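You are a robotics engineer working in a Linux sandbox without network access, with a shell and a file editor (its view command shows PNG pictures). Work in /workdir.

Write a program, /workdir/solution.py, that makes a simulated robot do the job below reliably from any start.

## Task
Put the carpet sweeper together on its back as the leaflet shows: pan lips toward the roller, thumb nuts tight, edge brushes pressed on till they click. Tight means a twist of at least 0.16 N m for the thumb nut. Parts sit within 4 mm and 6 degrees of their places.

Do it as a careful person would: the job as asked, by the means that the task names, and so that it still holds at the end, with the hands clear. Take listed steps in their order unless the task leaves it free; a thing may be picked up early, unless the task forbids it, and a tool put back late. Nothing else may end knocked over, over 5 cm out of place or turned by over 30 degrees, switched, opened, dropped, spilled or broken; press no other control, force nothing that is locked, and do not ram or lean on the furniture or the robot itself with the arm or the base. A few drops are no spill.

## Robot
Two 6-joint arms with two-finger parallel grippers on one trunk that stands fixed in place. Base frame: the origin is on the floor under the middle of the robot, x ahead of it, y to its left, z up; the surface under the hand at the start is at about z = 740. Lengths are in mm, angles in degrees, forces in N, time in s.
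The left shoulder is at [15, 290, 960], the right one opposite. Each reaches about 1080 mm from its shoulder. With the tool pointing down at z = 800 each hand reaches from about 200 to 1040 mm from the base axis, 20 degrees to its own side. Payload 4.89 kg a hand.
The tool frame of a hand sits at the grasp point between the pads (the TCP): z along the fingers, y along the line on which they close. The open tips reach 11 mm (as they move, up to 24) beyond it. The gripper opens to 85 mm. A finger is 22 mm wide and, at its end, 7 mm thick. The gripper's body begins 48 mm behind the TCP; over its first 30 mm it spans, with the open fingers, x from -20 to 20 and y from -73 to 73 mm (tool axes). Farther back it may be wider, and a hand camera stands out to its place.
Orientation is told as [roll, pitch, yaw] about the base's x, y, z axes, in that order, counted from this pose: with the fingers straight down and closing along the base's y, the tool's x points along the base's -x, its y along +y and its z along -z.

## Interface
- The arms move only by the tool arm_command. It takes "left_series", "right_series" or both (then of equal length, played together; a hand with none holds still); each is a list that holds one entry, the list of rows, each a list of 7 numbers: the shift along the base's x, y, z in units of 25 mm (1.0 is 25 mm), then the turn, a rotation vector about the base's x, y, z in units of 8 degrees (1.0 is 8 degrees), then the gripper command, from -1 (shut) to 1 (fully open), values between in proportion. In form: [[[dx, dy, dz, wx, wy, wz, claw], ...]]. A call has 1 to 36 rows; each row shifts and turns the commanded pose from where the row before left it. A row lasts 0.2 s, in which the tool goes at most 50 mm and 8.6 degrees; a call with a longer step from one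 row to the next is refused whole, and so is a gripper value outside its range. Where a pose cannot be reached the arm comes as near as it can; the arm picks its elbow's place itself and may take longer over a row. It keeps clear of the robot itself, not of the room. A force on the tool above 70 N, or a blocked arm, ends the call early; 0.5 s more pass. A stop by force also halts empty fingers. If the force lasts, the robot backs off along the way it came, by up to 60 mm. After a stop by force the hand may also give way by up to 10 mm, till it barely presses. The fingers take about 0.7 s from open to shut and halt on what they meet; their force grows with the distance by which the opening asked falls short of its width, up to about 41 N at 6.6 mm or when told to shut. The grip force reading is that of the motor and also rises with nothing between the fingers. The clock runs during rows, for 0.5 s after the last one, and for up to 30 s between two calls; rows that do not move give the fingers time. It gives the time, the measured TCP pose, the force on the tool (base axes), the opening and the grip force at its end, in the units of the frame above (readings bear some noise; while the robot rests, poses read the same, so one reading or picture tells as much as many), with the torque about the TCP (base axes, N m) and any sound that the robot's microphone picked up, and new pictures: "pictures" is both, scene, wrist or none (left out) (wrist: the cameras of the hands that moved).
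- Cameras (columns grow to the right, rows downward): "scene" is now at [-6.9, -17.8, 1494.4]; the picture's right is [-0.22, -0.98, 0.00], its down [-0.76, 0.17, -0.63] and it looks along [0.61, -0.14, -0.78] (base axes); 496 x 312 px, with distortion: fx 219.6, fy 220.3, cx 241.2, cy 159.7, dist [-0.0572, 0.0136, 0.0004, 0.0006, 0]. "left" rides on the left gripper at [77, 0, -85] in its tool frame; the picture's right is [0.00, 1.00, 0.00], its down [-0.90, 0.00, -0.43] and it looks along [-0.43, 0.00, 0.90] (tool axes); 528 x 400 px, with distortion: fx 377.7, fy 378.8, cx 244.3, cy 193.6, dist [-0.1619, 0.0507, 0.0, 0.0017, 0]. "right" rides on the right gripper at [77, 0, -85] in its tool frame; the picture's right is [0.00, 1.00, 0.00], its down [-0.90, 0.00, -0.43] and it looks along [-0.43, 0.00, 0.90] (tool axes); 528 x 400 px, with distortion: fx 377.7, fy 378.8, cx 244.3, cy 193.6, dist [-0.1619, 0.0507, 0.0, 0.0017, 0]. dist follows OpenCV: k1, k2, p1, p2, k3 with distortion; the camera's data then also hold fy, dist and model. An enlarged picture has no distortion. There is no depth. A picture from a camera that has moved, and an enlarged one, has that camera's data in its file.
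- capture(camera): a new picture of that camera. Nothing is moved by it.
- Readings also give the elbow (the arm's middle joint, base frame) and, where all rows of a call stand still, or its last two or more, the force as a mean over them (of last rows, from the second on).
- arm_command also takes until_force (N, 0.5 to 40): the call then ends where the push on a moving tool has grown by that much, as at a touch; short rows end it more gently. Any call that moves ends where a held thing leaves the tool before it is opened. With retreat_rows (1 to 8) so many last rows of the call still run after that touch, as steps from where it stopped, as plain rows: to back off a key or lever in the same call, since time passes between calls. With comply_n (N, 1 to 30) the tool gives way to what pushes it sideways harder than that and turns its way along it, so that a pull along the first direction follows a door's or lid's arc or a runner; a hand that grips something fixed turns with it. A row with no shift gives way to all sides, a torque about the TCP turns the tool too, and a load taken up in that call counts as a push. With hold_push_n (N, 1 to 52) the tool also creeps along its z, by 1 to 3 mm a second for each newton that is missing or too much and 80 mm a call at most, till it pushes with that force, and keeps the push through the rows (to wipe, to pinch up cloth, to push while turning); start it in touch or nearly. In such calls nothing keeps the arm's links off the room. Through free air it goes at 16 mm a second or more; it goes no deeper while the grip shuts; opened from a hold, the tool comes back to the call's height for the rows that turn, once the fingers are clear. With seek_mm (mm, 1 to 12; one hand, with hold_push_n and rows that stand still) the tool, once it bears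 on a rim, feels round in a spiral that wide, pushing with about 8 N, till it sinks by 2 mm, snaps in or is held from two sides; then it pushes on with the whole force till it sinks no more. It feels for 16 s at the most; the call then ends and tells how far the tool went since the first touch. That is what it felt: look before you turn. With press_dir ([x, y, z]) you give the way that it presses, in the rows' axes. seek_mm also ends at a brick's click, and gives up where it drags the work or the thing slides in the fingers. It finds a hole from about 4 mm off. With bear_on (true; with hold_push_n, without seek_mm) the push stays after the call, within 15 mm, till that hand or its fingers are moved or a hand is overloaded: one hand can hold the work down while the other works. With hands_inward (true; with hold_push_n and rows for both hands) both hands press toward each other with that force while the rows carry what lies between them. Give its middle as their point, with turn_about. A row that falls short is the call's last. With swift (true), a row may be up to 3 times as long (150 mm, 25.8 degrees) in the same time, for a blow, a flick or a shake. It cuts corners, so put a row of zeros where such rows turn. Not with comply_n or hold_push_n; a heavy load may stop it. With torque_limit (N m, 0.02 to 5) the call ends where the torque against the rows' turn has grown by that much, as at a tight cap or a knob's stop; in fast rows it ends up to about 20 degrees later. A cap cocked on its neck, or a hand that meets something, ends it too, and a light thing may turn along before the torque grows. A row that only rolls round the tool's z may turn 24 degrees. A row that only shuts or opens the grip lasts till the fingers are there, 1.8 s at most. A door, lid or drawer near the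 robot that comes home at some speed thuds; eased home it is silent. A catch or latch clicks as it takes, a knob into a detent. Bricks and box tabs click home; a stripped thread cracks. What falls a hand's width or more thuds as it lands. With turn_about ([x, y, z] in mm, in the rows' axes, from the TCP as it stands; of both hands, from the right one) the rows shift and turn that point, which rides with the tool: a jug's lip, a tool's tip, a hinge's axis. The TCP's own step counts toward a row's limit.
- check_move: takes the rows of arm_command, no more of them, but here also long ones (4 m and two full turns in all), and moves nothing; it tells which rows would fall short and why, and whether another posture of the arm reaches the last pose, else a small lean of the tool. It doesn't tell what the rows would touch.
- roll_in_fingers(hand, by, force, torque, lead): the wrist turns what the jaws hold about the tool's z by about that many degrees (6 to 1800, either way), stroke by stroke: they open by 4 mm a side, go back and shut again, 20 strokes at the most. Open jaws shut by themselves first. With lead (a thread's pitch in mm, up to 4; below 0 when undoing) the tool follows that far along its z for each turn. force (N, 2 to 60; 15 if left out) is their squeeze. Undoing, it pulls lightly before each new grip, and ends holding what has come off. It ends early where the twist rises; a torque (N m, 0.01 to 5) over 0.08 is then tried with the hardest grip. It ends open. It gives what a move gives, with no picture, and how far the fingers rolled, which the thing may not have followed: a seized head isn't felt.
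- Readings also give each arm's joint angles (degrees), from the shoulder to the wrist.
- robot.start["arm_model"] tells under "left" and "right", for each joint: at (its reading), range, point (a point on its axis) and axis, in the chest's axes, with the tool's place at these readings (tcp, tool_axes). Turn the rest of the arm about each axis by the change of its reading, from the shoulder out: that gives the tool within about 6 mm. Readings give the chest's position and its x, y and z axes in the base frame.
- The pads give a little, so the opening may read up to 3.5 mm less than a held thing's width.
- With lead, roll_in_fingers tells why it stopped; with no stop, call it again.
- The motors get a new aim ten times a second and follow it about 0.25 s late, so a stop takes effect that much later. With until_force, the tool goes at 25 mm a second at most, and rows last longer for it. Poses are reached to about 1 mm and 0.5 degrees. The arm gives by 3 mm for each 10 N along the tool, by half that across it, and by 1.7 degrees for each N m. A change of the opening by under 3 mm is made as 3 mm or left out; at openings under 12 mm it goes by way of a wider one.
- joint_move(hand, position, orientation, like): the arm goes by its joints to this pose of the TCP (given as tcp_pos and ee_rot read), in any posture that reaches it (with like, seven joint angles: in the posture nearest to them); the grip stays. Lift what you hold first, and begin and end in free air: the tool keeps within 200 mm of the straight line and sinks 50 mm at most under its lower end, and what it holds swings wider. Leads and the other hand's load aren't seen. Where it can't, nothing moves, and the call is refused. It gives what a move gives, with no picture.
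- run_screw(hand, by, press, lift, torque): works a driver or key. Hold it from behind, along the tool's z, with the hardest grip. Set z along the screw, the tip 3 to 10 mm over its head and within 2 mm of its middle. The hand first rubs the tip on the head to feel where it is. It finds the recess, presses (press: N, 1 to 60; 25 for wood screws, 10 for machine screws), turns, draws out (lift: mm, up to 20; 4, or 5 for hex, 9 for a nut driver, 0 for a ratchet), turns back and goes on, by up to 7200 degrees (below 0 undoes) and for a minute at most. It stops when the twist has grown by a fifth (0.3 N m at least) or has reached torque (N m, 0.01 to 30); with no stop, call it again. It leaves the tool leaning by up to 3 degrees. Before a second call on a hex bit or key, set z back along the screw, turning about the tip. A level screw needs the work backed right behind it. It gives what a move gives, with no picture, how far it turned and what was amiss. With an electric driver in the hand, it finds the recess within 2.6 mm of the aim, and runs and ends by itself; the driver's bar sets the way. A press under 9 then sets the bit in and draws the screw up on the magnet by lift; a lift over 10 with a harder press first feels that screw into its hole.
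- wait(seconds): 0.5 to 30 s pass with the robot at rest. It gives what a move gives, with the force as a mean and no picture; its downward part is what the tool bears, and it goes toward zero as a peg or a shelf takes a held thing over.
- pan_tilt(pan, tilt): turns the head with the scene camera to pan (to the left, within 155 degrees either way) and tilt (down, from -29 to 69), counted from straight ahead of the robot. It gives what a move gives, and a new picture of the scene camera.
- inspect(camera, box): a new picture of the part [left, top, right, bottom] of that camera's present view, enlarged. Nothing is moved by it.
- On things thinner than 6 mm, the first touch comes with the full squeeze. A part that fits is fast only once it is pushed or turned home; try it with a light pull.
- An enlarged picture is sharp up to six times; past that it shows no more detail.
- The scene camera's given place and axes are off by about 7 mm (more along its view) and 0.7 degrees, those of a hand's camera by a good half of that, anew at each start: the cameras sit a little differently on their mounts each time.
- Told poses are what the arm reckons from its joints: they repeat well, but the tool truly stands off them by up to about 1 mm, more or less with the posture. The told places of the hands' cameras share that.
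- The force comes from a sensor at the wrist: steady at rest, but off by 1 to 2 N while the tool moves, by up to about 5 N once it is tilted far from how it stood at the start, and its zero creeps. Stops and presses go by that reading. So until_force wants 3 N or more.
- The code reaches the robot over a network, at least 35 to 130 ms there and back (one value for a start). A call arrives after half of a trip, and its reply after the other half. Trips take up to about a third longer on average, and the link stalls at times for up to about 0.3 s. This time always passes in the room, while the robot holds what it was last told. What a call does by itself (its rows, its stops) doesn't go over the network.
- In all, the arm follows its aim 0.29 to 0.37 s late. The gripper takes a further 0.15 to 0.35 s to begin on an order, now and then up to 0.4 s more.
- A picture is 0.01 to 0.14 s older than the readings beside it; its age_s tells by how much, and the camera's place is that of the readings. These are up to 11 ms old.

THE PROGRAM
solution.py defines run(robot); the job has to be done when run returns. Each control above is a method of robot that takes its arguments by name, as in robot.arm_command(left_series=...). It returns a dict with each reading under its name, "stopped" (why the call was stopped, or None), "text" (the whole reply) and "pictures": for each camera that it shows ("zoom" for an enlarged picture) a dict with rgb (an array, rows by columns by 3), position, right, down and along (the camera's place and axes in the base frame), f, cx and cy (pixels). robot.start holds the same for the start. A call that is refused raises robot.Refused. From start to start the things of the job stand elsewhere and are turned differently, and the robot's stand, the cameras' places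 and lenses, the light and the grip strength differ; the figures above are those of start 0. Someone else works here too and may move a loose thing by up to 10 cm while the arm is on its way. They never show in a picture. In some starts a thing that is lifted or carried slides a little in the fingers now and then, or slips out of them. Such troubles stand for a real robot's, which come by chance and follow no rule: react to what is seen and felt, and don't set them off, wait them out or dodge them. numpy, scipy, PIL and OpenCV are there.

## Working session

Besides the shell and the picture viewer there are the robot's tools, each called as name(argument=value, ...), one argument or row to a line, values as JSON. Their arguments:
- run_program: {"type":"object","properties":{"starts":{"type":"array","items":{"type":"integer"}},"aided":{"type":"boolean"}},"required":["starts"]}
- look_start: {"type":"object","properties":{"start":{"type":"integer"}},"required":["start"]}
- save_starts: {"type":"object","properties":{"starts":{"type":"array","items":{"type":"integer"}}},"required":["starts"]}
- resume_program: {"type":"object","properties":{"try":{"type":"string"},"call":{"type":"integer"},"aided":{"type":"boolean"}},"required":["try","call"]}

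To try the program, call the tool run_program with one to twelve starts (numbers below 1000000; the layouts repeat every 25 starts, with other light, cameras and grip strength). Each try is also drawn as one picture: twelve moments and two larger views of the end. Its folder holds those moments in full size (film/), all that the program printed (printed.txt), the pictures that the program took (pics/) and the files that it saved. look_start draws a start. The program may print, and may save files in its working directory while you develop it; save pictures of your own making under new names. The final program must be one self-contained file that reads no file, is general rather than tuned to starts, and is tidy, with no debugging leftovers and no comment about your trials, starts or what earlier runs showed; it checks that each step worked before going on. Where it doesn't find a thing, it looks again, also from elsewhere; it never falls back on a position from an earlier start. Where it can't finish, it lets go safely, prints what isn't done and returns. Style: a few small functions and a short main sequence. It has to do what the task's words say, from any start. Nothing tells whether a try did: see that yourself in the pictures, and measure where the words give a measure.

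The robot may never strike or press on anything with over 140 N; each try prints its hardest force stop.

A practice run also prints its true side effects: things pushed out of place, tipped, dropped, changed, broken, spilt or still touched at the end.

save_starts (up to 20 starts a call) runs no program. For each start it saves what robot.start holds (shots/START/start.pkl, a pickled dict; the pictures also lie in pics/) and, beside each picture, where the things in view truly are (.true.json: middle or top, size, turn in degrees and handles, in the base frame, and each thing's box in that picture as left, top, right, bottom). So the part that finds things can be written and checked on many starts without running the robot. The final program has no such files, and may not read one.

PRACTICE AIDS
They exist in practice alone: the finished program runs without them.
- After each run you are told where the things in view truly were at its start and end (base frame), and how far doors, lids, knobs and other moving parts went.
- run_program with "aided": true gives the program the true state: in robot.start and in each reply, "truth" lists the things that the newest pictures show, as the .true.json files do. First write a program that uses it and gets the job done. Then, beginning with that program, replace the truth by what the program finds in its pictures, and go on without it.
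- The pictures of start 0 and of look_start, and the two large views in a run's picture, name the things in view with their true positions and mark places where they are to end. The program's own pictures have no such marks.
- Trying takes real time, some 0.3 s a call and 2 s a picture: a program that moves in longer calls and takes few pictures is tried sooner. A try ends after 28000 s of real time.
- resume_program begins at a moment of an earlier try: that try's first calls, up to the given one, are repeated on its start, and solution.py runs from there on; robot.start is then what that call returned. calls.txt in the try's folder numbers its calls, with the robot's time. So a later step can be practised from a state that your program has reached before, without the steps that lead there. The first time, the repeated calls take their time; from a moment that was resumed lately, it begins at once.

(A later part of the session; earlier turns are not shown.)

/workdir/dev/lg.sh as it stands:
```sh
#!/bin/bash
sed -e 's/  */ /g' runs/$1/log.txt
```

run_program(
  starts=[50,51,52,54,57,61,62,63,65,66,67,69],
  aided=true,
)

```text
start 50: the program ran to its end; ended at 1604 s after 565 calls; force stops 0; side effects: none; picture: runs/027_start50/film.png
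truly, at the start (base frame, mm): dust pan middle [669.0, -490.0, 769.0], turned -17.0 degrees; dust pan middle [548.0, -445.0, 769.0], turned -104.0 degrees; brush roller middle [461.0, -419.0, 780.0], turned -104.0 degrees; sweeper wheel middle [790.0, 175.0, 780.0], turned -104.0 degrees; sweeper wheel middle [767.0, 78.0, 780.0], turned -104.0 degrees; sweeper wheel middle [708.0, 195.0, 780.0], turned -104.0 degrees; sweeper wheel middle [684.0, 98.0, 780.0], turned -104.0 degrees; axle cover middle [608.0, 168.0, 760.0], turned -14.0 degrees; axle cover middle [530.0, 187.0, 760.0], turned -14.0 degrees; wiper strip middle [382.0, -405.0, 767.0], turned -104.0 degrees; thumb nut middle [534.0, -33.0, 755.0], turned 13.0 degrees; thumb nut middle [469.0, 26.0, 755.0], turned 36.0 degrees; thumb nut middle [453.0, 92.0, 752.0], turned 149.0 degrees; thumb nut middle [744.0, 19.0, 755.0], turned -141.0 degrees; edge brush middle [477.0, -220.0, 763.0], turned -59.0 degrees; edge brush middle [466.0, -46.0, 763.0], turned -80.0 degrees
truly, at the end (base frame, mm): dust pan middle [695.0, -172.0, 773.0], turned -104.0 degrees; dust pan middle [575.0, -143.0, 773.0], turned 76.0 degrees; brush roller middle [635.0, -158.0, 783.0], turned -104.0 degrees; sweeper wheel middle [576.0, -248.0, 783.0], turned -104.0 degrees; sweeper wheel middle [694.0, -66.0, 783.0], turned -103.0 degrees; sweeper wheel middle [624.0, -49.0, 783.0], turned -103.0 degrees; sweeper wheel middle [646.0, -266.0, 783.0], turned -103.0 degrees; axle cover middle [611.0, -257.0, 794.0], turned 77.0 degrees; axle cover middle [659.0, -57.0, 794.0], turned 76.0 degrees; wiper strip middle [727.0, -180.0, 791.0], turned -104.0 degrees; thumb nut middle [578.0, -37.0, 802.0], turned -5.0 degrees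; thumb nut middle [529.0, -237.0, 802.0], turned 23.0 degrees; thumb nut middle [741.0, -77.0, 802.0], turned 133.0 degrees; thumb nut middle [692.0, -277.0, 802.0], turned 146.0 degrees; edge brush middle [713.0, -24.0, 795.0], turned 31.0 degrees; edge brush middle [557.0, -291.0, 795.0], turned 9.0 degrees
The sweeper is put together.
fitted 18 mishaps 0 real 5626

start 51: the program ran to its end; ended at 1594 s after 546 calls; force stops 0; side effects: none; picture: runs/027_start51/film.png
truly, at the start (base frame, mm): dust pan middle [718.0, -545.0, 760.0], turned -114.0 degrees; dust pan middle [534.0, -472.0, 769.0], turned -104.0 degrees; brush roller middle [447.0, -446.0, 780.0], turned -104.0 degrees; sweeper wheel middle [775.0, 149.0, 780.0], turned -104.0 degrees; sweeper wheel middle [752.0, 52.0, 780.0], turned -104.0 degrees; sweeper wheel middle [693.0, 169.0, 780.0], turned -104.0 degrees; sweeper wheel middle [669.0, 72.0, 780.0], turned -104.0 degrees; axle cover middle [593.0, 141.0, 760.0], turned -14.0 degrees; axle cover middle [515.0, 160.0, 760.0], turned -14.0 degrees; wiper strip middle [368.0, -432.0, 767.0], turned -104.0 degrees; thumb nut middle [637.0, 28.0, 755.0], turned 103.0 degrees; thumb nut middle [403.0, -81.0, 751.0], turned -166.0 degrees; thumb nut middle [455.0, 137.0, 751.0], turned 177.0 degrees; thumb nut middle [423.0, 2.0, 751.0], turned 19.0 degrees; edge brush middle [464.0, -59.0, 763.0], turned 69.0 degrees; edge brush middle [402.0, -193.0, 763.0], turned -140.0 degrees
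truly, at the end (base frame, mm): dust pan middle [560.0, -170.0, 773.0], turned 76.0 degrees; dust pan middle [680.0, -198.0, 773.0], turned -103.0 degrees; brush roller middle [620.0, -183.0, 783.0], turned -104.0 degrees; sweeper wheel middle [679.0, -91.0, 783.0], turned -103.0 degrees; sweeper wheel middle [561.0, -274.0, 783.0], turned -103.0 degrees; sweeper wheel middle [609.0, -75.0, 783.0], turned -103.0 degrees; sweeper wheel middle [631.0, -291.0, 783.0], turned -103.0 degrees; axle cover middle [645.0, -83.0, 794.0], turned 77.0 degrees; axle cover middle [595.0, -283.0, 794.0], turned -103.0 degrees; wiper strip middle [712.0, -206.0, 791.0], turned -103.0 degrees; thumb nut middle [726.0, -103.0, 802.0], turned 72.0 degrees; thumb nut middle [563.0, -64.0, 802.0], turned 159.0 degrees; thumb nut middle [514.0, -264.0, 802.0], turned -7.0 degrees; edge brush middle [697.0, -50.0, 795.0], turned 159.0 degrees; edge brush middle [543.0, -317.0, 795.0], turned -171.0 degrees; edge brush middle [612.0, -29.0, 795.0], turned -16.0 degrees
The sweeper is put together.
fitted 18 mishaps 0 real 5626

start 52: the program ran to its end; ended at 1798 s after 734 calls; force stops 0; side effects: none; picture: runs/027_start52/film.png
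truly, at the start (base frame, mm): dust pan middle [733.0, -494.0, 766.0], turned -26.0 degrees; dust pan middle [567.0, -416.0, 769.0], turned 75.0 degrees; brush roller middle [469.0, -428.0, 780.0], turned -98.0 degrees; sweeper wheel middle [735.0, 197.0, 780.0], turned -98.0 degrees; sweeper wheel middle [722.0, 98.0, 780.0], turned -98.0 degrees; sweeper wheel middle [651.0, 209.0, 780.0], turned -98.0 degrees; sweeper wheel middle [638.0, 110.0, 780.0], turned -98.0 degrees; axle cover middle [555.0, 171.0, 760.0], turned -8.0 degrees; axle cover middle [475.0, 182.0, 760.0], turned -8.0 degrees; wiper strip middle [389.0, -422.0, 767.0], turned -98.0 degrees; thumb nut middle [394.0, -11.0, 751.0], turned 51.0 degrees; thumb nut middle [462.0, -12.0, 755.0], turned -177.0 degrees; thumb nut middle [430.0, 233.0, 751.0], turned -131.0 degrees; thumb nut middle [379.0, -109.0, 746.0], turned 86.0 degrees; edge brush middle [354.0, -240.0, 752.0], turned 64.0 degrees; edge brush middle [465.0, -117.0, 763.0], turned 111.0 degrees
truly, at the end (base frame, mm): dust pan middle [678.0, -159.0, 773.0], turned -98.0 degrees; dust pan middle [556.0, -141.0, 773.0], turned 82.0 degrees; brush roller middle [616.0, -150.0, 783.0], turned -98.0 degrees; sweeper wheel middle [594.0, -43.0, 783.0], turned -97.0 degrees; sweeper wheel middle [665.0, -53.0, 783.0], turned -97.0 degrees; sweeper wheel middle [567.0, -247.0, 783.0], turned -98.0 degrees; sweeper wheel middle [638.0, -256.0, 783.0], turned -97.0 degrees; axle cover middle [604.0, -253.0, 794.0], turned 82.0 degrees; axle cover middle [630.0, -48.0, 794.0], turned -98.0 degrees; wiper strip middle [710.0, -163.0, 791.0], turned -98.0 degrees; thumb nut middle [714.0, -59.0, 802.0], turned 48.0 degrees; thumb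 nut middle [686.0, -263.0, 802.0], turned 172.0 degrees; thumb nut middle [547.0, -37.0, 802.0], turned -145.0 degrees; thumb nut middle [520.0, -241.0, 802.0], turned 55.0 degrees; edge brush middle [593.0, 2.0, 795.0], turned 102.0 degrees; edge brush middle [680.0, -9.0, 795.0], turned 51.0 degrees
The sweeper is put together.
fitted 18 mishaps 2 real 5790

start 54: the program ran to its end; ended at 1548 s after 524 calls; force stops 0; side effects: none; picture: runs/027_start54/film.png
truly, at the start (base frame, mm): dust pan middle [899.0, -322.0, 766.0], turned -16.0 degrees; dust pan middle [713.0, -336.0, 769.0], turned -87.0 degrees; brush roller middle [622.0, -336.0, 780.0], turned -87.0 degrees; sweeper wheel middle [764.0, 328.0, 780.0], turned -87.0 degrees; sweeper wheel middle [769.0, 228.0, 780.0], turned -87.0 degrees; sweeper wheel middle [679.0, 323.0, 780.0], turned -87.0 degrees; sweeper wheel middle [685.0, 223.0, 780.0], turned -87.0 degrees; axle cover middle [591.0, 268.0, 760.0], turned 3.0 degrees; axle cover middle [511.0, 263.0, 760.0], turned 3.0 degrees; wiper strip middle [542.0, -346.0, 767.0], turned -87.0 degrees; thumb nut middle [663.0, 169.0, 755.0], turned 81.0 degrees; thumb nut middle [497.0, 140.0, 755.0], turned -54.0 degrees; thumb nut middle [455.0, 234.0, 746.0], turned 79.0 degrees; edge brush middle [577.0, 3.0, 763.0], turned 41.0 degrees; edge brush middle [494.0, -179.0, 763.0], turned 26.0 degrees; edge brush middle [563.0, -66.0, 763.0], turned 30.0 degrees
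truly, at the end (base frame, mm): dust pan middle [774.0, -32.0, 773.0], turned -87.0 degrees; dust pan middle [650.0, -38.0, 773.0], turned 93.0 degrees; brush roller middle [713.0, -35.0, 783.0], turned -87.0 degrees; sweeper wheel middle [754.0, -136.0, 783.0], turned -86.0 degrees; sweeper wheel middle [682.0, -140.0, 783.0], turned -87.0 degrees; sweeper wheel middle [671.0, 66.0, 783.0], turned -87.0 degrees; sweeper wheel middle [742.0, 69.0, 783.0], turned -87.0 degrees; axle cover middle [717.0, -138.0, 794.0], turned 93.0 degrees; axle cover middle [707.0, 69.0, 794.0], turned 93.0 degrees; wiper strip middle [807.0, -30.0, 791.0], turned -87.0 degrees; thumb nut middle [622.0, 63.0, 802.0], turned -71.0 degrees; thumb nut middle [634.0, -142.0, 802.0], turned -19.0 degrees; edge brush middle [660.0, 110.0, 795.0], turned 132.0 degrees; edge brush middle [765.0, -180.0, 795.0], turned 115.0 degrees; edge brush middle [748.0, 115.0, 795.0], turned 118.0 degrees; edge brush middle [677.0, -185.0, 795.0], turned 114.0 degrees
The sweeper is put together.
fitted 18 mishaps 0 real 5756

start 57: the program ran to its end; ended at 1663 s after 589 calls; force stops 0; side effects: none; picture: runs/027_start57/film.png
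truly, at the start (base frame, mm): dust pan middle [751.0, -449.0, 767.0], turned 28.0 degrees; dust pan middle [608.0, -382.0, 769.0], turned -105.0 degrees; brush roller middle [522.0, -354.0, 780.0], turned -105.0 degrees; sweeper wheel middle [863.0, 234.0, 780.0], turned -105.0 degrees; sweeper wheel middle [837.0, 137.0, 780.0], turned -105.0 degrees; sweeper wheel middle [780.0, 255.0, 780.0], turned -105.0 degrees; sweeper wheel middle [755.0, 158.0, 780.0], turned -105.0 degrees; axle cover middle [680.0, 230.0, 760.0], turned -15.0 degrees; axle cover middle [603.0, 250.0, 760.0], turned -15.0 degrees; wiper strip middle [443.0, -339.0, 767.0], turned -105.0 degrees; thumb nut middle [752.0, 87.0, 755.0], turned -99.0 degrees; thumb nut middle [828.0, 81.0, 755.0], turned -58.0 degrees; thumb nut middle [516.0, 49.0, 755.0], turned -153.0 degrees; thumb nut middle [532.0, 207.0, 746.0], turned 47.0 degrees; edge brush middle [525.0, -174.0, 763.0], turned 27.0 degrees; edge brush middle [562.0, -40.0, 763.0], turned 163.0 degrees
truly, at the end (base frame, mm): dust pan middle [641.0, -79.0, 773.0], turned 75.0 degrees; dust pan middle [760.0, -110.0, 773.0], turned -105.0 degrees; brush roller middle [700.0, -96.0, 783.0], turned -105.0 degrees; sweeper wheel middle [762.0, -5.0, 783.0], turned -105.0 degrees; sweeper wheel middle [640.0, -186.0, 783.0], turned -105.0 degrees; sweeper wheel middle [692.0, 13.0, 783.0], turned -105.0 degrees; sweeper wheel middle [709.0, -203.0, 783.0], turned -105.0 degrees; axle cover middle [675.0, -194.0, 794.0], turned -105.0 degrees; axle cover middle [728.0, 4.0, 794.0], turned 76.0 degrees; wiper strip middle [792.0, -119.0, 791.0], turned -105.0 degrees; thumb nut middle [808.0, -17.0, 802.0], turned -108.0 degrees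; thumb nut middle [593.0, -173.0, 802.0], turned -5.0 degrees; thumb nut middle [756.0, -216.0, 802.0], turned -165.0 degrees; thumb nut middle [646.0, 26.0, 802.0], turned 48.0 degrees; edge brush middle [621.0, -227.0, 795.0], turned 120.0 degrees; edge brush middle [696.0, 59.0, 795.0], turned -107.0 degrees
The sweeper is put together.
fitted 18 mishaps 1 real 5822

start 61: the program ran to its end; ended at 1579 s after 578 calls; force stops 0; side effects: none; picture: runs/027_start61/film.png
truly, at the start (base frame, mm): dust pan middle [881.0, -409.0, 764.0], turned -140.0 degrees; dust pan middle [670.0, -336.0, 769.0], turned -93.0 degrees; brush roller middle [580.0, -327.0, 780.0], turned -93.0 degrees; sweeper wheel middle [793.0, 318.0, 780.0], turned -93.0 degrees; sweeper wheel middle [788.0, 219.0, 780.0], turned -93.0 degrees; sweeper wheel middle [708.0, 323.0, 780.0], turned -93.0 degrees; sweeper wheel middle [703.0, 223.0, 780.0], turned -93.0 degrees; axle cover middle [615.0, 277.0, 760.0], turned -3.0 degrees; axle cover middle [536.0, 281.0, 760.0], turned -3.0 degrees; wiper strip middle [500.0, -328.0, 767.0], turned -93.0 degrees; thumb nut middle [478.0, 168.0, 751.0], turned 180.0 degrees; thumb nut middle [477.0, 267.0, 746.0], turned 77.0 degrees; thumb nut middle [517.0, 142.0, 755.0], turned -93.0 degrees; thumb nut middle [493.0, 94.0, 755.0], turned 105.0 degrees; edge brush middle [575.0, 6.0, 763.0], turned 70.0 degrees; edge brush middle [478.0, -26.0, 763.0], turned 44.0 degrees
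truly, at the end (base frame, mm): dust pan middle [762.0, -40.0, 773.0], turned -93.0 degrees; dust pan middle [640.0, -34.0, 773.0], turned 87.0 degrees; brush roller middle [702.0, -36.0, 783.0], turned -93.0 degrees; sweeper wheel middle [743.0, 64.0, 783.0], turned -92.0 degrees; sweeper wheel middle [660.0, -138.0, 783.0], turned -93.0 degrees; sweeper wheel middle [671.0, 67.0, 783.0], turned -93.0 degrees; sweeper wheel middle [733.0, -141.0, 783.0], turned -93.0 degrees; axle cover middle [707.0, 65.0, 794.0], turned 87.0 degrees; axle cover middle [697.0, -140.0, 794.0], turned -92.0 degrees; wiper strip middle [797.0, -42.0, 791.0], turned -93.0 degrees; thumb nut middle [612.0, -135.0, 802.0], turned 171.0 degrees; thumb nut middle [623.0, 70.0, 802.0], turned 61.0 degrees; edge brush middle [650.0, -182.0, 795.0], turned 163.0 degrees; edge brush middle [753.0, 109.0, 795.0], turned 132.0 degrees; edge brush middle [738.0, -187.0, 795.0], turned -176.0 degrees; edge brush middle [665.0, 113.0, 795.0], turned -114.0 degrees
The sweeper is put together.
fitted 18 mishaps 0 real 5472

start 62: the program ran to its end; ended at 1049 s after 705 calls; force stops 0; side effects: none; picture: runs/027_start62/film.png
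truly, at the start (base frame, mm): dust pan middle [878.0, -181.0, 768.0], turned 130.0 degrees; dust pan middle [721.0, -153.0, 769.0], turned -80.0 degrees; brush roller middle [631.0, -164.0, 780.0], turned -80.0 degrees; sweeper wheel middle [695.0, 512.0, 780.0], turned -80.0 degrees; sweeper wheel middle [712.0, 414.0, 780.0], turned -80.0 degrees; sweeper wheel middle [611.0, 498.0, 780.0], turned -80.0 degrees; sweeper wheel middle [628.0, 399.0, 780.0], turned -80.0 degrees; axle cover middle [530.0, 433.0, 760.0], turned 10.0 degrees; axle cover middle [452.0, 419.0, 760.0], turned 10.0 degrees; wiper strip middle [553.0, -183.0, 767.0], turned -80.0 degrees; thumb nut middle [696.0, 338.0, 755.0], turned 7.0 degrees; thumb nut middle [536.0, 252.0, 755.0], turned -163.0 degrees; thumb nut middle [397.0, 421.0, 751.0], turned 174.0 degrees; thumb nut middle [439.0, 193.0, 752.0], turned -44.0 degrees; edge brush middle [538.0, 184.0, 763.0], turned -11.0 degrees; edge brush middle [489.0, -5.0, 763.0], turned 51.0 degrees
truly, at the end (base frame, mm): dust pan middle [526.0, 66.0, 769.0], turned -80.0 degrees; dust pan middle [746.0, 157.0, 773.0], turned -80.0 degrees; brush roller middle [631.0, -164.0, 780.0], turned -80.0 degrees; sweeper wheel middle [695.0, 512.0, 780.0], turned -80.0 degrees; sweeper wheel middle [712.0, 414.0, 780.0], turned -80.0 degrees; sweeper wheel middle [611.0, 498.0, 780.0], turned -80.0 degrees; sweeper wheel middle [628.0, 399.0, 780.0], turned -80.0 degrees; axle cover middle [531.0, 433.0, 760.0], turned 10.0 degrees; axle cover middle [452.0, 419.0, 760.0], turned 10.0 degrees; wiper strip middle [553.0, -183.0, 767.0], turned -80.0 degrees; thumb nut middle [697.0, 338.0, 755.0], turned 7.0 degrees; thumb nut middle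 [536.0, 252.0, 755.0], turned -163.0 degrees; thumb nut middle [396.0, 421.0, 751.0], turned 172.0 degrees; thumb nut middle [439.0, 193.0, 751.0], turned -43.0 degrees; edge brush middle [538.0, 184.0, 763.0], turned -11.0 degrees; edge brush middle [489.0, -5.0, 763.0], turned 51.0 degrees
Stopped, as no dust pan was found that the hands can take. Not fitted: 2 x dust pan, 1 x brush roller, 1 x wiper strip, 4 x wheel, 2 x axle cover, 4 x thumb nut, 4 x edge brush
fitted 0 mishaps 5 real 3127

start 63: the program ran to its end; ended at 1754 s after 644 calls; force stops 0; side effects: none; picture: runs/027_start63/film.png
truly, at the start (base frame, mm): dust pan middle [806.0, -458.0, 766.0], turned -170.0 degrees; dust pan middle [635.0, -416.0, 769.0], turned -104.0 degrees; brush roller middle [548.0, -388.0, 780.0], turned -104.0 degrees; sweeper wheel middle [884.0, 202.0, 780.0], turned -104.0 degrees; sweeper wheel middle [859.0, 105.0, 780.0], turned -104.0 degrees; sweeper wheel middle [802.0, 223.0, 780.0], turned -104.0 degrees; sweeper wheel middle [777.0, 126.0, 780.0], turned -104.0 degrees; axle cover middle [702.0, 197.0, 760.0], turned -14.0 degrees; axle cover middle [624.0, 217.0, 760.0], turned -14.0 degrees; wiper strip middle [469.0, -373.0, 767.0], turned -104.0 degrees; thumb nut middle [596.0, 58.0, 755.0], turned -44.0 degrees; thumb nut middle [773.0, 69.0, 755.0], turned 62.0 degrees; thumb nut middle [560.0, 92.0, 755.0], turned 151.0 degrees; thumb nut middle [552.0, 49.0, 755.0], turned -22.0 degrees; edge brush middle [564.0, -234.0, 763.0], turned 87.0 degrees; edge brush middle [469.0, -241.0, 763.0], turned 14.0 degrees
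truly, at the end (base frame, mm): dust pan middle [785.0, -143.0, 773.0], turned -104.0 degrees; dust pan middle [665.0, -114.0, 773.0], turned 76.0 degrees; brush roller middle [725.0, -128.0, 783.0], turned -104.0 degrees; sweeper wheel middle [716.0, -19.0, 783.0], turned -104.0 degrees; sweeper wheel middle [665.0, -218.0, 783.0], turned -104.0 degrees; sweeper wheel middle [785.0, -38.0, 783.0], turned -104.0 degrees; sweeper wheel middle [735.0, -237.0, 783.0], turned -104.0 degrees; axle cover middle [700.0, -228.0, 794.0], turned 76.0 degrees; axle cover middle [750.0, -29.0, 794.0], turned 75.0 degrees; wiper strip middle [817.0, -152.0, 791.0], turned -104.0 degrees; thumb nut middle [669.0, -8.0, 802.0], turned -41.0 degrees; thumb nut middle [832.0, -49.0, 802.0], turned 140.0 degrees; thumb nut middle [618.0, -207.0, 802.0], turned 130.0 degrees; edge brush middle [719.0, 26.0, 795.0], turned 178.0 degrees; edge brush middle [731.0, -283.0, 795.0], turned 104.0 degrees; edge brush middle [804.0, 4.0, 795.0], turned -90.0 degrees
The sweeper is put together.
fitted 18 mishaps 2 real 6139

start 65: the program ran to its end; ended at 1223 s after 448 calls; force stops 0; side effects: none; picture: runs/027_start65/film.png
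truly, at the start (base frame, mm): dust pan middle [768.0, -483.0, 766.0], turned 131.0 degrees; dust pan middle [586.0, -439.0, 769.0], turned -93.0 degrees; brush roller middle [496.0, -428.0, 780.0], turned -93.0 degrees; sweeper wheel middle [713.0, 215.0, 780.0], turned -93.0 degrees; sweeper wheel middle [707.0, 115.0, 780.0], turned -93.0 degrees; sweeper wheel middle [628.0, 220.0, 780.0], turned -93.0 degrees; sweeper wheel middle [622.0, 120.0, 780.0], turned -93.0 degrees; axle cover middle [535.0, 175.0, 760.0], turned -3.0 degrees; axle cover middle [455.0, 180.0, 760.0], turned -3.0 degrees; wiper strip middle [415.0, -429.0, 767.0], turned -93.0 degrees; thumb nut middle [705.0, 54.0, 755.0], turned 97.0 degrees; thumb nut middle [395.0, 52.0, 751.0], turned -77.0 degrees; thumb nut middle [390.0, -39.0, 751.0], turned 149.0 degrees; thumb nut middle [402.0, 195.0, 751.0], turned 132.0 degrees; edge brush middle [373.0, -138.0, 752.0], turned -98.0 degrees; edge brush middle [475.0, -126.0, 763.0], turned -39.0 degrees
truly, at the end (base frame, mm): dust pan middle [559.0, -136.0, 773.0], turned 86.0 degrees; dust pan middle [679.0, -143.0, 773.0], turned -94.0 degrees; brush roller middle [619.0, -139.0, 783.0], turned -94.0 degrees; sweeper wheel middle [662.0, -39.0, 783.0], turned -94.0 degrees; sweeper wheel middle [577.0, -239.0, 783.0], turned -94.0 degrees; sweeper wheel middle [590.0, -35.0, 783.0], turned -93.0 degrees; sweeper wheel middle [649.0, -245.0, 783.0], turned -94.0 degrees; axle cover middle [612.0, -242.0, 794.0], turned -93.0 degrees; axle cover middle [626.0, -37.0, 794.0], turned -93.0 degrees; wiper strip middle [714.0, -145.0, 791.0], turned -94.0 degrees; thumb nut middle [529.0, -237.0, 802.0], turned 9.0 degrees; thumb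 nut middle [231.0, 4.0, 57.0], turned 134.0 degrees; thumb nut middle [709.0, -42.0, 802.0], turned 124.0 degrees; edge brush middle [373.0, -138.0, 752.0], turned -98.0 degrees; edge brush middle [476.0, -126.0, 763.0], turned -39.0 degrees; edge brush middle [405.0, -223.0, 763.0], turned 154.0 degrees
Stopped, as no thumb nut was found that the hands can take. Not fitted: 1 x thumb nut, 4 x edge brush
fitted 13 mishaps 1 real 3792

start 66: the program ran to its end; ended at 2010 s after 807 calls; force stops 0; side effects: none; picture: runs/027_start66/film.png
truly, at the start (base frame, mm): dust pan middle [870.0, -137.0, 768.0], turned 118.0 degrees; dust pan middle [723.0, -137.0, 769.0], turned -78.0 degrees; brush roller middle [633.0, -152.0, 780.0], turned -78.0 degrees; sweeper wheel middle [668.0, 526.0, 780.0], turned -78.0 degrees; sweeper wheel middle [690.0, 429.0, 780.0], turned -78.0 degrees; sweeper wheel middle [585.0, 508.0, 780.0], turned -78.0 degrees; sweeper wheel middle [607.0, 410.0, 780.0], turned -78.0 degrees; axle cover middle [507.0, 440.0, 760.0], turned 12.0 degrees; axle cover middle [429.0, 422.0, 760.0], turned 12.0 degrees; wiper strip middle [556.0, -174.0, 767.0], turned -78.0 degrees; thumb nut middle [416.0, 207.0, 746.0], turned -48.0 degrees; thumb nut middle [506.0, 225.0, 755.0], turned -98.0 degrees; thumb nut middle [559.0, 323.0, 755.0], turned -79.0 degrees; thumb nut middle [453.0, 279.0, 755.0], turned -93.0 degrees; edge brush middle [565.0, 58.0, 763.0], turned 26.0 degrees; edge brush middle [493.0, -161.0, 752.0], turned -82.0 degrees
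truly, at the end (base frame, mm): dust pan middle [614.0, 146.0, 773.0], turned 102.0 degrees; dust pan middle [735.0, 172.0, 773.0], turned -78.0 degrees; brush roller middle [675.0, 159.0, 783.0], turned -78.0 degrees; sweeper wheel middle [618.0, 252.0, 783.0], turned -78.0 degrees; sweeper wheel middle [662.0, 51.0, 783.0], turned -78.0 degrees; sweeper wheel middle [688.0, 267.0, 783.0], turned -78.0 degrees; sweeper wheel middle [732.0, 66.0, 783.0], turned -78.0 degrees; axle cover middle [697.0, 59.0, 794.0], turned 102.0 degrees; axle cover middle [654.0, 259.0, 794.0], turned 102.0 degrees; wiper strip middle [768.0, 179.0, 791.0], turned -78.0 degrees; thumb nut middle [571.0, 242.0, 802.0], turned -66.0 degrees; thumb nut middle [615.0, 41.0, 802.0], turned -107.0 degrees; thumb nut middle [735.0, 278.0, 802.0], turned -22.0 degrees; thumb nut middle [779.0, 76.0, 802.0], turned -112.0 degrees; edge brush middle [686.0, 313.0, 795.0], turned 116.0 degrees; edge brush middle [663.0, 5.0, 795.0], turned -11.0 degrees
The sweeper is put together.
fitted 18 mishaps 4 real 6248

start 67: the program ran to its end; ended at 1907 s after 694 calls; force stops 0; side effects: none; picture: runs/027_start67/film.png
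truly, at the start (base frame, mm): dust pan middle [785.0, -474.0, 769.0], turned 150.0 degrees; dust pan middle [650.0, -469.0, 769.0], turned -104.0 degrees; brush roller middle [573.0, -410.0, 780.0], turned -103.0 degrees; sweeper wheel middle [897.0, 187.0, 780.0], turned -103.0 degrees; sweeper wheel middle [874.0, 90.0, 780.0], turned -103.0 degrees; sweeper wheel middle [814.0, 206.0, 780.0], turned -103.0 degrees; sweeper wheel middle [791.0, 109.0, 780.0], turned -103.0 degrees; axle cover middle [714.0, 178.0, 760.0], turned -13.0 degrees; axle cover middle [636.0, 196.0, 760.0], turned -13.0 degrees; wiper strip middle [494.0, -397.0, 767.0], turned -103.0 degrees; thumb nut middle [620.0, 74.0, 755.0], turned -14.0 degrees; thumb nut middle [524.0, -35.0, 746.0], turned 111.0 degrees; thumb nut middle [598.0, 15.0, 755.0], turned 27.0 degrees; thumb nut middle [590.0, 235.0, 751.0], turned 15.0 degrees; edge brush middle [596.0, -191.0, 763.0], turned 67.0 degrees; edge brush middle [506.0, -174.0, 763.0], turned -157.0 degrees
truly, at the end (base frame, mm): dust pan middle [804.0, -160.0, 773.0], turned -103.0 degrees; dust pan middle [684.0, -134.0, 773.0], turned 77.0 degrees; brush roller middle [744.0, -147.0, 783.0], turned -103.0 degrees; sweeper wheel middle [732.0, -38.0, 783.0], turned -103.0 degrees; sweeper wheel middle [686.0, -239.0, 783.0], turned -103.0 degrees; sweeper wheel middle [803.0, -55.0, 783.0], turned -103.0 degrees; sweeper wheel middle [756.0, -255.0, 783.0], turned -103.0 degrees; axle cover middle [768.0, -48.0, 794.0], turned 77.0 degrees; axle cover middle [721.0, -247.0, 794.0], turned -103.0 degrees; wiper strip middle [837.0, -169.0, 791.0], turned -103.0 degrees; thumb nut middle [803.0, -266.0, 802.0], turned -23.0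 degrees; thumb nut middle [686.0, -28.0, 802.0], turned 104.0 degrees; thumb nut middle [639.0, -228.0, 802.0], turned 16.0 degrees; thumb nut middle [849.0, -66.0, 802.0], turned 0.0 degrees; edge brush middle [735.0, 7.0, 795.0], turned 157.0 degrees; edge brush middle [753.0, -301.0, 795.0], turned -66.0 degrees
The sweeper is put together.
fitted 18 mishaps 2 real 5956

start 69: the program ran to its end; ended at 1572 s after 547 calls; force stops 0; side effects: none; picture: runs/027_start69/film.png
truly, at the start (base frame, mm): dust pan middle [872.0, -303.0, 767.0], turned -21.0 degrees; dust pan middle [712.0, -271.0, 769.0], turned -86.0 degrees; brush roller middle [621.0, -273.0, 780.0], turned -86.0 degrees; sweeper wheel middle [750.0, 394.0, 780.0], turned -86.0 degrees; sweeper wheel middle [758.0, 294.0, 780.0], turned -86.0 degrees; sweeper wheel middle [665.0, 387.0, 780.0], turned -86.0 degrees; sweeper wheel middle [673.0, 288.0, 780.0], turned -86.0 degrees; axle cover middle [579.0, 331.0, 760.0], turned 4.0 degrees; axle cover middle [499.0, 324.0, 760.0], turned 4.0 degrees; wiper strip middle [541.0, -284.0, 767.0], turned -86.0 degrees; thumb nut middle [465.0, 20.0, 746.0], turned -53.0 degrees; thumb nut middle [442.0, 358.0, 751.0], turned 71.0 degrees; thumb nut middle [564.0, 131.0, 755.0], turned 174.0 degrees; thumb nut middle [451.0, 211.0, 746.0], turned 19.0 degrees; edge brush middle [515.0, -33.0, 763.0], turned -157.0 degrees; edge brush middle [500.0, -195.0, 763.0], turned 16.0 degrees
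truly, at the end (base frame, mm): dust pan middle [645.0, 24.0, 773.0], turned 94.0 degrees; dust pan middle [766.0, 34.0, 773.0], turned -86.0 degrees; brush roller middle [706.0, 29.0, 783.0], turned -86.0 degrees; sweeper wheel middle [734.0, 134.0, 783.0], turned -85.0 degrees; sweeper wheel middle [679.0, -77.0, 783.0], turned -85.0 degrees; sweeper wheel middle [661.0, 128.0, 783.0], turned -85.0 degrees; sweeper wheel middle [750.0, -71.0, 783.0], turned -85.0 degrees; axle cover middle [715.0, -74.0, 794.0], turned -85.0 degrees; axle cover middle [697.0, 131.0, 794.0], turned -85.0 degrees; wiper strip middle [800.0, 36.0, 791.0], turned -85.0 degrees; thumb nut middle [614.0, 125.0, 802.0], turned 147.0 degrees; edge brush middle [650.0, 173.0, 795.0], turned -70.0 degrees; edge brush middle [762.0, -115.0, 795.0], turned 110.0 degrees; edge brush middle [674.0, -122.0, 795.0], turned -111.0 degrees; edge brush middle [737.0, 180.0, 795.0], turned 54.0 degrees; security tag middle [568.0, -686.0, 751.0], turned -61.0 degrees
The sweeper is put together.
fitted 18 mishaps 0 real 5416
```

```bash
cd /workdir; dev/lg.sh 027_start62 | cut -c1-200 | head -90
```

```text
22/13 fit_shell (0.73,[9.6 -12.2 0 0 0 1.1],[-1.2 -2.9 7.8 -0.6 0.2 -0.1]) 0.28 0.34 0.73 0.72 0.73
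54/28 fit_shell (0.75,[8.9 -12.4 -0.3 0 0 0.9],[1.8 -2.1 4.7 -0.1 -0.1 0.1]) 0.32 0.74 0.74 0.74 0.75
81/43 survey v20 dust pan [-16 -300 -27]t3 [142 -358 -35]t13 [-119 -477 -33]t12 [-128 -445 -32]t35
81/43 survey v20 brush roller [-105 -295 -14]t1
81/43 survey v20 wiper strip [-187 -300 -30]t2
81/43 survey v20 wheel [-12 260 -15]t1 [-12 360 -17]t2 [72 260 -14]t1 [73 360 -15]t0 [56 320 -12]t12
81/43 survey v20 axle cover [-180 311 -38]t1 [-99 310 -38]t2
81/43 survey v20 thumb nut [-128 132 -38]t6 [-236 322 -42]t33 [-234 90 -42]t20 [43 189 -33]t22 [-96 -247 -31]t26
81/43 survey v20 edge brush [-253 -33 -33]t77 [-138 67 -30]t178 [-223 32 -31]t1 [-220 -113 -31]t2
96/48 refine dust pan (v21,v22) 1 0.32
96/48 examine left v22 dust pan [-16.2 -299.9 -26.7] -> ([-15.7 -300.4 -24.3 -1.5 0 89.9]) err[0 -0.5 -0.6] tilt0
96/48 plan Plan(15,left,dust pan,part[-15.7 -300.4 -24.3 0 0 89.9],grasp[3.3 0 23.6 0 12 0],seat[61.2 0 -20 0 0 90])
109/52 took dust pan w 56.20
113/55 refine dust pan (v23) 1 0.28
113/55 in_hand v23 [-1.2 0 0.2 0 -0.7 0] err[0.2 -0.1 -0.3] tilt0
118/57 * l touch [61.3 5.2 4.2 0 12.7 90] w 56.20 F [0 0 0.9]
119/58 AIM off left [0 0.5 2.5] F [-1.4 -0.4 4.7]
119/58 insert True [0.1 0.5 1]
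130/64 refine dust pan (v24,v25) 1 0.30
130/64 refine dust pan (v24,v25) 1 0.30
135/68 refine dust pan (v26,v27) 1 0.39
135/68 refine dust pan (v26,v27) 1 0.39
135/68 seen_at v27 None err[-0.2 -1.3 -0.3] tilt0
135/68 MISHAP the dust pan is not in its seat left [48.1 10.1 68.2 0 -0.1 -39.9] w 85.30
142/73 follow_shell v29 [0 0.1 -0.1] 0.70 applied [0 0 0 0 0 0]
163/86 survey v35 dust pan [139 -360 -34]t12 [37 9 8]t14 [-119 -477 -33]t12 [-128 -445 -32]t35
174/91 refine dust pan (v36,v37) 1
174/91 examine left v37 dust pan [37.2 9.3 8.5] -> () err[-24.2 8 28.1] tilt0
185/96 refine dust pan (v38,v39) 4 0.28 0.29 0.30
185/96 examine right v39 dust pan [138.9 -359.7 -34.5] -> ([133.6 -355.6 -25.7 -6.5 3.9 -60.1]) err[1.2 -0.4 -0.6] tilt8
185/96 plan Plan(29,right,dust pan,part[133.6 -355.6 -25.7 -6.5 3.9 -60.1],grasp[-6.5 0 22.5 0 -24 0],seat[61.2 0 -20 0 0 90])
196/100 took dust pan w 56.20
203/103 refine dust pan (v40) 1 0.27
203/103 in_hand v40 [-0.2 0 -1.3 0 -0.3 0] err[0.7 0.6 0.5] tilt0
206/105 * r touch [62.4 -7.3 43.3 0.1 -23.8 90] w 56.20 F [-0.5 -0.7 1.3]
207/106 * r touch [62.5 -7.4 43.3 0.1 -23.8 90] w 56.20 F [-0.2 -0.9 1.3]
209/108 * r touch [62.4 -6.3 43.4 0 -23.8 90] w 56.20 F [-0.8 -1.3 2]
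210/109 * r touch [62.3 -6.3 43.3 -0.1 -23.8 90.1] w 56.20 F [-0.6 -1 1.4]
212/111 * r touch [61.4 -5.6 43.3 -0.2 -23.8 90.2] w 56.20 F [-0.4 -1.5 1.1]
214/112 * r touch [61.3 -5.5 43.3 -0.2 -23.8 90.2] w 56.20 F [-0.6 -1.4 1.1]
216/114 * r touch [60.6 -5.8 43.4 0 -23.8 89.6] w 56.20 F [-0.3 -1.6 0.6]
217/115 * r touch [60.8 -5.5 43.6 -0.1 -23.6 89.7] w 56.20 F [-0.1 -1.5 1.6]
219/117 * r touch [59.6 -7.3 43.5 0.2 -23.8 90.1] w 56.20 F [-0.4 -0.6 1.1]
220/118 * r touch [59.7 -7.3 43.5 0.2 -23.8 90.1] w 56.20 F [-0.8 -0.6 1.2]
222/120 * r touch [61.1 -7.5 43.4 -0.2 -23.7 90.3] w 56.20 F [-0.4 -1.4 0.8]
224/121 * r touch [60.9 -7.3 43.4 -0.2 -23.7 90] w 56.20 F [-0.1 -0.9 1]
226/123 * r touch [62.1 -7.9 43.2 0 -23.7 90] w 56.20 F [-0.7 -1.1 0.8]
227/124 * r touch [61.9 -7.8 43.2 -0.1 -23.7 90] w 56.20 F [-0.7 -1.2 1]
229/126 * r touch [63.9 -6.5 43.5 0.2 -23.7 90] w 56.20 F [-0.9 -1.4 1.2]
230/127 * r touch [64 -6.4 43.5 0.2 -23.7 90] w 56.20 F [-0.4 -1.4 1.5]
232/129 * r touch [63.1 -5.5 43.4 0.2 -23.7 90] w 56.20 F [-0.4 -0.8 1.1]
234/130 * r touch [63 -5.5 43.3 -0.1 -23.7 90.1] w 56.20 F [-0.5 -1 1.2]
236/132 * r touch [62.2 -4.5 43.3 -0.1 -23.7 90.1] w 56.20 F [-0.7 -1.2 1.1]
237/133 * r touch [62.3 -4.6 43.3 -0.1 -23.7 90.1] w 56.20 F [-0.5 -1.2 1.7]
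239/135 * r touch [61.3 -4.6 43.4 -0.1 -23.7 90.1] w 56.20 F [-0.4 -1.5 0.8]
240/136 * r touch [61.4 -4.6 43.4 -0.1 -23.7 90] w 56.20 F [0 -1.5 1.1]
242/138 * r touch [59.5 -4.6 43.3 0.3 -23.7 89.9] w 56.20 F [-0.1 -1.2 1.1]
243/139 * r touch [59.6 -4.6 43.3 0.3 -23.7 89.9] w 56.20 F [0.2 -1 1.4]
246/141 * r touch [58.9 -5.2 43.4 -0.2 -23.6 89.7] w 56.20 F [0.3 -0.4 1]
247/142 * r touch [58.9 -5.3 43.4 -0.2 -23.6 89.7] w 56.20 F [0.3 -0.5 0.8]
249/144 * r touch [59.2 -6.1 43.5 0.3 -23.6 90] w 56.20 F [-0.2 -0.9 0.5]
250/145 * r touch [59.3 -6.2 43.4 0.3 -23.6 90] w 56.20 F [-0.4 -0.9 1.2]
252/147 * r touch [58.6 -8.5 43.1 -0.2 -23.6 90.2] w 56.20 F [-0.4 -0.7 1.2]
253/148 * r touch [58.6 -8.5 43.1 -0.2 -23.6 90.2] w 56.20 F [-0.1 -0.9 0.8]
256/150 * r touch [60.7 -8.5 43.5 0 -23.6 89.7] w 56.20 F [-0.3 -1.3 0.9]
257/151 * r touch [60.2 -8.7 43.4 -0.2 -23.6 89.8] w 56.20 F [0.3 -1.4 1]
259/153 * r touch [62 -8.6 43.5 0.3 -23.6 90.1] w 56.20 F [-0.7 -1.4 1.2]
260/154 * r touch [61.6 -8.7 43.4 0.2 -23.6 90.2] w 56.20 F [-0.3 -1.5 1.4]
262/156 * r touch [62.3 -8.5 43.4 0 -23.7 89.7] w 56.20 F [-0.3 -1.3 1.9]
263/157 * r touch [61.8 -8.7 43.4 -0.2 -23.7 89.9] w 56.20 F [0.4 -0.8 1.5]
265/159 * r touch [63.5 -8.1 43.6 0.1 -23.8 90.2] w 56.20 F [-0.3 -0.5 1.1]
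267/160 * r touch [63.5 -8.2 43.4 -0.1 -23.7 90.2] w 56.20 F [-0.2 -0.6 0.6]
269/162 * r touch [64.3 -6.1 43.2 0 -23.7 90.1] w 56.20 F [-0.3 -1 0.6]
270/163 * r touch [64.5 -6.2 43.3 0.1 -23.7 90] w 56.20 F [-0.1 -0.7 0.4]
272/165 * r touch [64.9 -6.1 43.3 0.1 -23.7 90] w 56.20 F [-0.1 -1.2 0.7]
273/166 * r touch [65 -6.1 43.3 0.1 -23.8 90] w 56.20 F [-0.5 -1.1 0.3]
275/168 * r touch [64.3 -4 43.2 0.1 -23.8 90] w 56.20 F [0.1 -0.9 0.7]
276/169 * r touch [64 -4 43.1 0.1 -23.8 90] w 56.20 F [0.2 -0.9 1.2]
279/171 * r touch [63 -3.1 43.2 0 -23.8 89.5] w 56.20 F [-0.2 -1 1.4]
280/172 * r touch [63.1 -3 43.2 0.1 -23.8 89.5] w 56.20 F [-0.2 -1.3 1.4]
282/174 * r touch [61.6 -3.8 43.3 -0.1 -23.8 90.1] w 56.20 F [0.5 -1.1 0.4]
283/175 * r touch [61.5 -3.8 43.3 -0.1 -23.8 90.1] w 56.20 F [0.1 -1.3 0.7]
285/177 * r touch [60.7 -2.7 43 -0.1 -23.7 90.1] w 56.20 F [0.3 -1.1 -0.1]
286/178 * r touch [60.7 -2.6 43 -0.1 -23.7 90.2] w 56.20 F [0 -1.4 0.5]
289/180 * r touch [59.6 -3.5 43.2 -0.1 -23.8 90.2] w 56.20 F [-0.4 -0.9 0.9]
290/181 * r touch [59.6 -3.6 43.2 -0.1 -23.8 90.2] w 56.20 F [-0.2 -0.8 0.6]
292/183 * r touch [58.1 -4.4 43.3 0.1 -23.7 89.7] w 56.20 F [0.5 -1.2 0.8]
293/184 * r touch [58.2 -4.2 43.2 -0.1 -23.7 89.8] w 56.20 F [-0.4 -1.3 1]
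296/186 * r touch [57.6 -5.2 43.7 0.3 -23.5 89.6] w 56.20 F [0.1 -0.9 1.6]
297/187 * r touch [58 -5.3 43.3 0 -23.7 90.2] w 56.20 F [-0.4 -0.8 0.8]
```

```bash
cd /workdir; dev/lg.sh 027_start65 | grep -n -B14 -A12 MISHAP | cut -c1-220
```

```text
174-826/295 * r fingers rolled: 107.0 | strokes: 3 | stopped: the twist at the wrist rose to the torque asked for [-84.7 -102.8 30.4 0 0 -52.7] w 32.40 F [-0.3 0.8 -0.2]
175-833/298 * r touch [-83.9 -102.7 39 0.2 -0.1 -0.1] w 0.00 F [0 0.5 0.8]
176-834/299 * r touch [-83.9 -102.7 39 0.1 -0.1 -0.1] w 0.00 F [-0.3 0.8 0.1]
177-834/299 touch -0.22
178-838/301 * r touch [-0.1 -116.3 27.1 -0.3 0.2 0] w 0.00 F [-0.6 1.1 1]
179-839/302 * r touch [-0.1 -116.3 27.1 -0.3 0.1 0] w 0.00 F [-0.4 1.3 1.2]
180-839/302 touch -0.12
181-839/302 screw_on None
182-839/302 DONE thumb nut [-84 -103 9]
183-845/306 refine thumb nut (v79,v80) 13 0.23 0.23 0.24
184-845/306 examine right v80 thumb nut [-234.2 88.3 -42.1] -> ([-234.4 87.9 -42.1 14.2 33.2 -156.7]) err[0.1 0.5 -0.4] tilt35
185-845/306 plan Plan(3,right,thumb nut,part[-234.4 87.9 -42.1 0 35.8 178.6],grasp[-4.2 0 20.3 0 12 180],seat[84 103 9 0 0 -180])
186-856/310 took thumb nut w 21.20
187-858/312 * r heard: thud | the held thing left the tool [-190.2 90.6 90 0.2 -18 -1.2] w 0.00 F [-0.8 2 0.6]
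188:858/312 MISHAP stopped in row 4 (right hand): the held thing left the tool; right [-190.2 90.6 90 0.2 -18 -1.2] w 0.00
189-867/318 follow_shell v82 [-0.2 0.7 -0.2] 0.54 applied [0 0 0 0 0 0]
190-888/331 survey v88 thumb nut [-236 323 -43]t26 [-95 -254 -33]t27
191-900/336 refine thumb nut (v89,v90) 13 0.24 0.26 0.26
192-900/336 examine right v90 thumb nut [-236.5 323.4 -42.5] -> ([-235.8 322.5 -42.3 29.4 8.3 -102.9]) err[0.4 0.9 -0.6] tilt29
193-900/336 plan Plan(28,right,thumb nut,part[-235.8 322.5 -42.3 0 30.5 -178.5],grasp[-8.1 0 20.3 0 12 180],seat[84 103 9 0 0 -180])
194-911/340 took thumb nut w 22.80
195-915/343 refine thumb nut (v91) 1 0.09
196-915/343 in_hand v91 [-1.9 0 1.2 0 -2.1 0] err[-0.1 0.1 0.4] tilt1
197-918/345 * r touch [93.4 108.7 37.2 0 9.8 0] w 22.80 F [-0.3 0.4 0.4]
198-919/346 * r touch [93.4 108.7 37.2 0 9.8 0] w 22.80 F [0 0.1 0.2]
199-922/348 * r touch [92.6 103 33.5 0 9.8 0] w 22.80 F [-0.6 0 0.7]
200-923/349 * r touch [92.6 103 33.5 0 9.8 0] w 22.80 F [-0.9 0 0.7]
```

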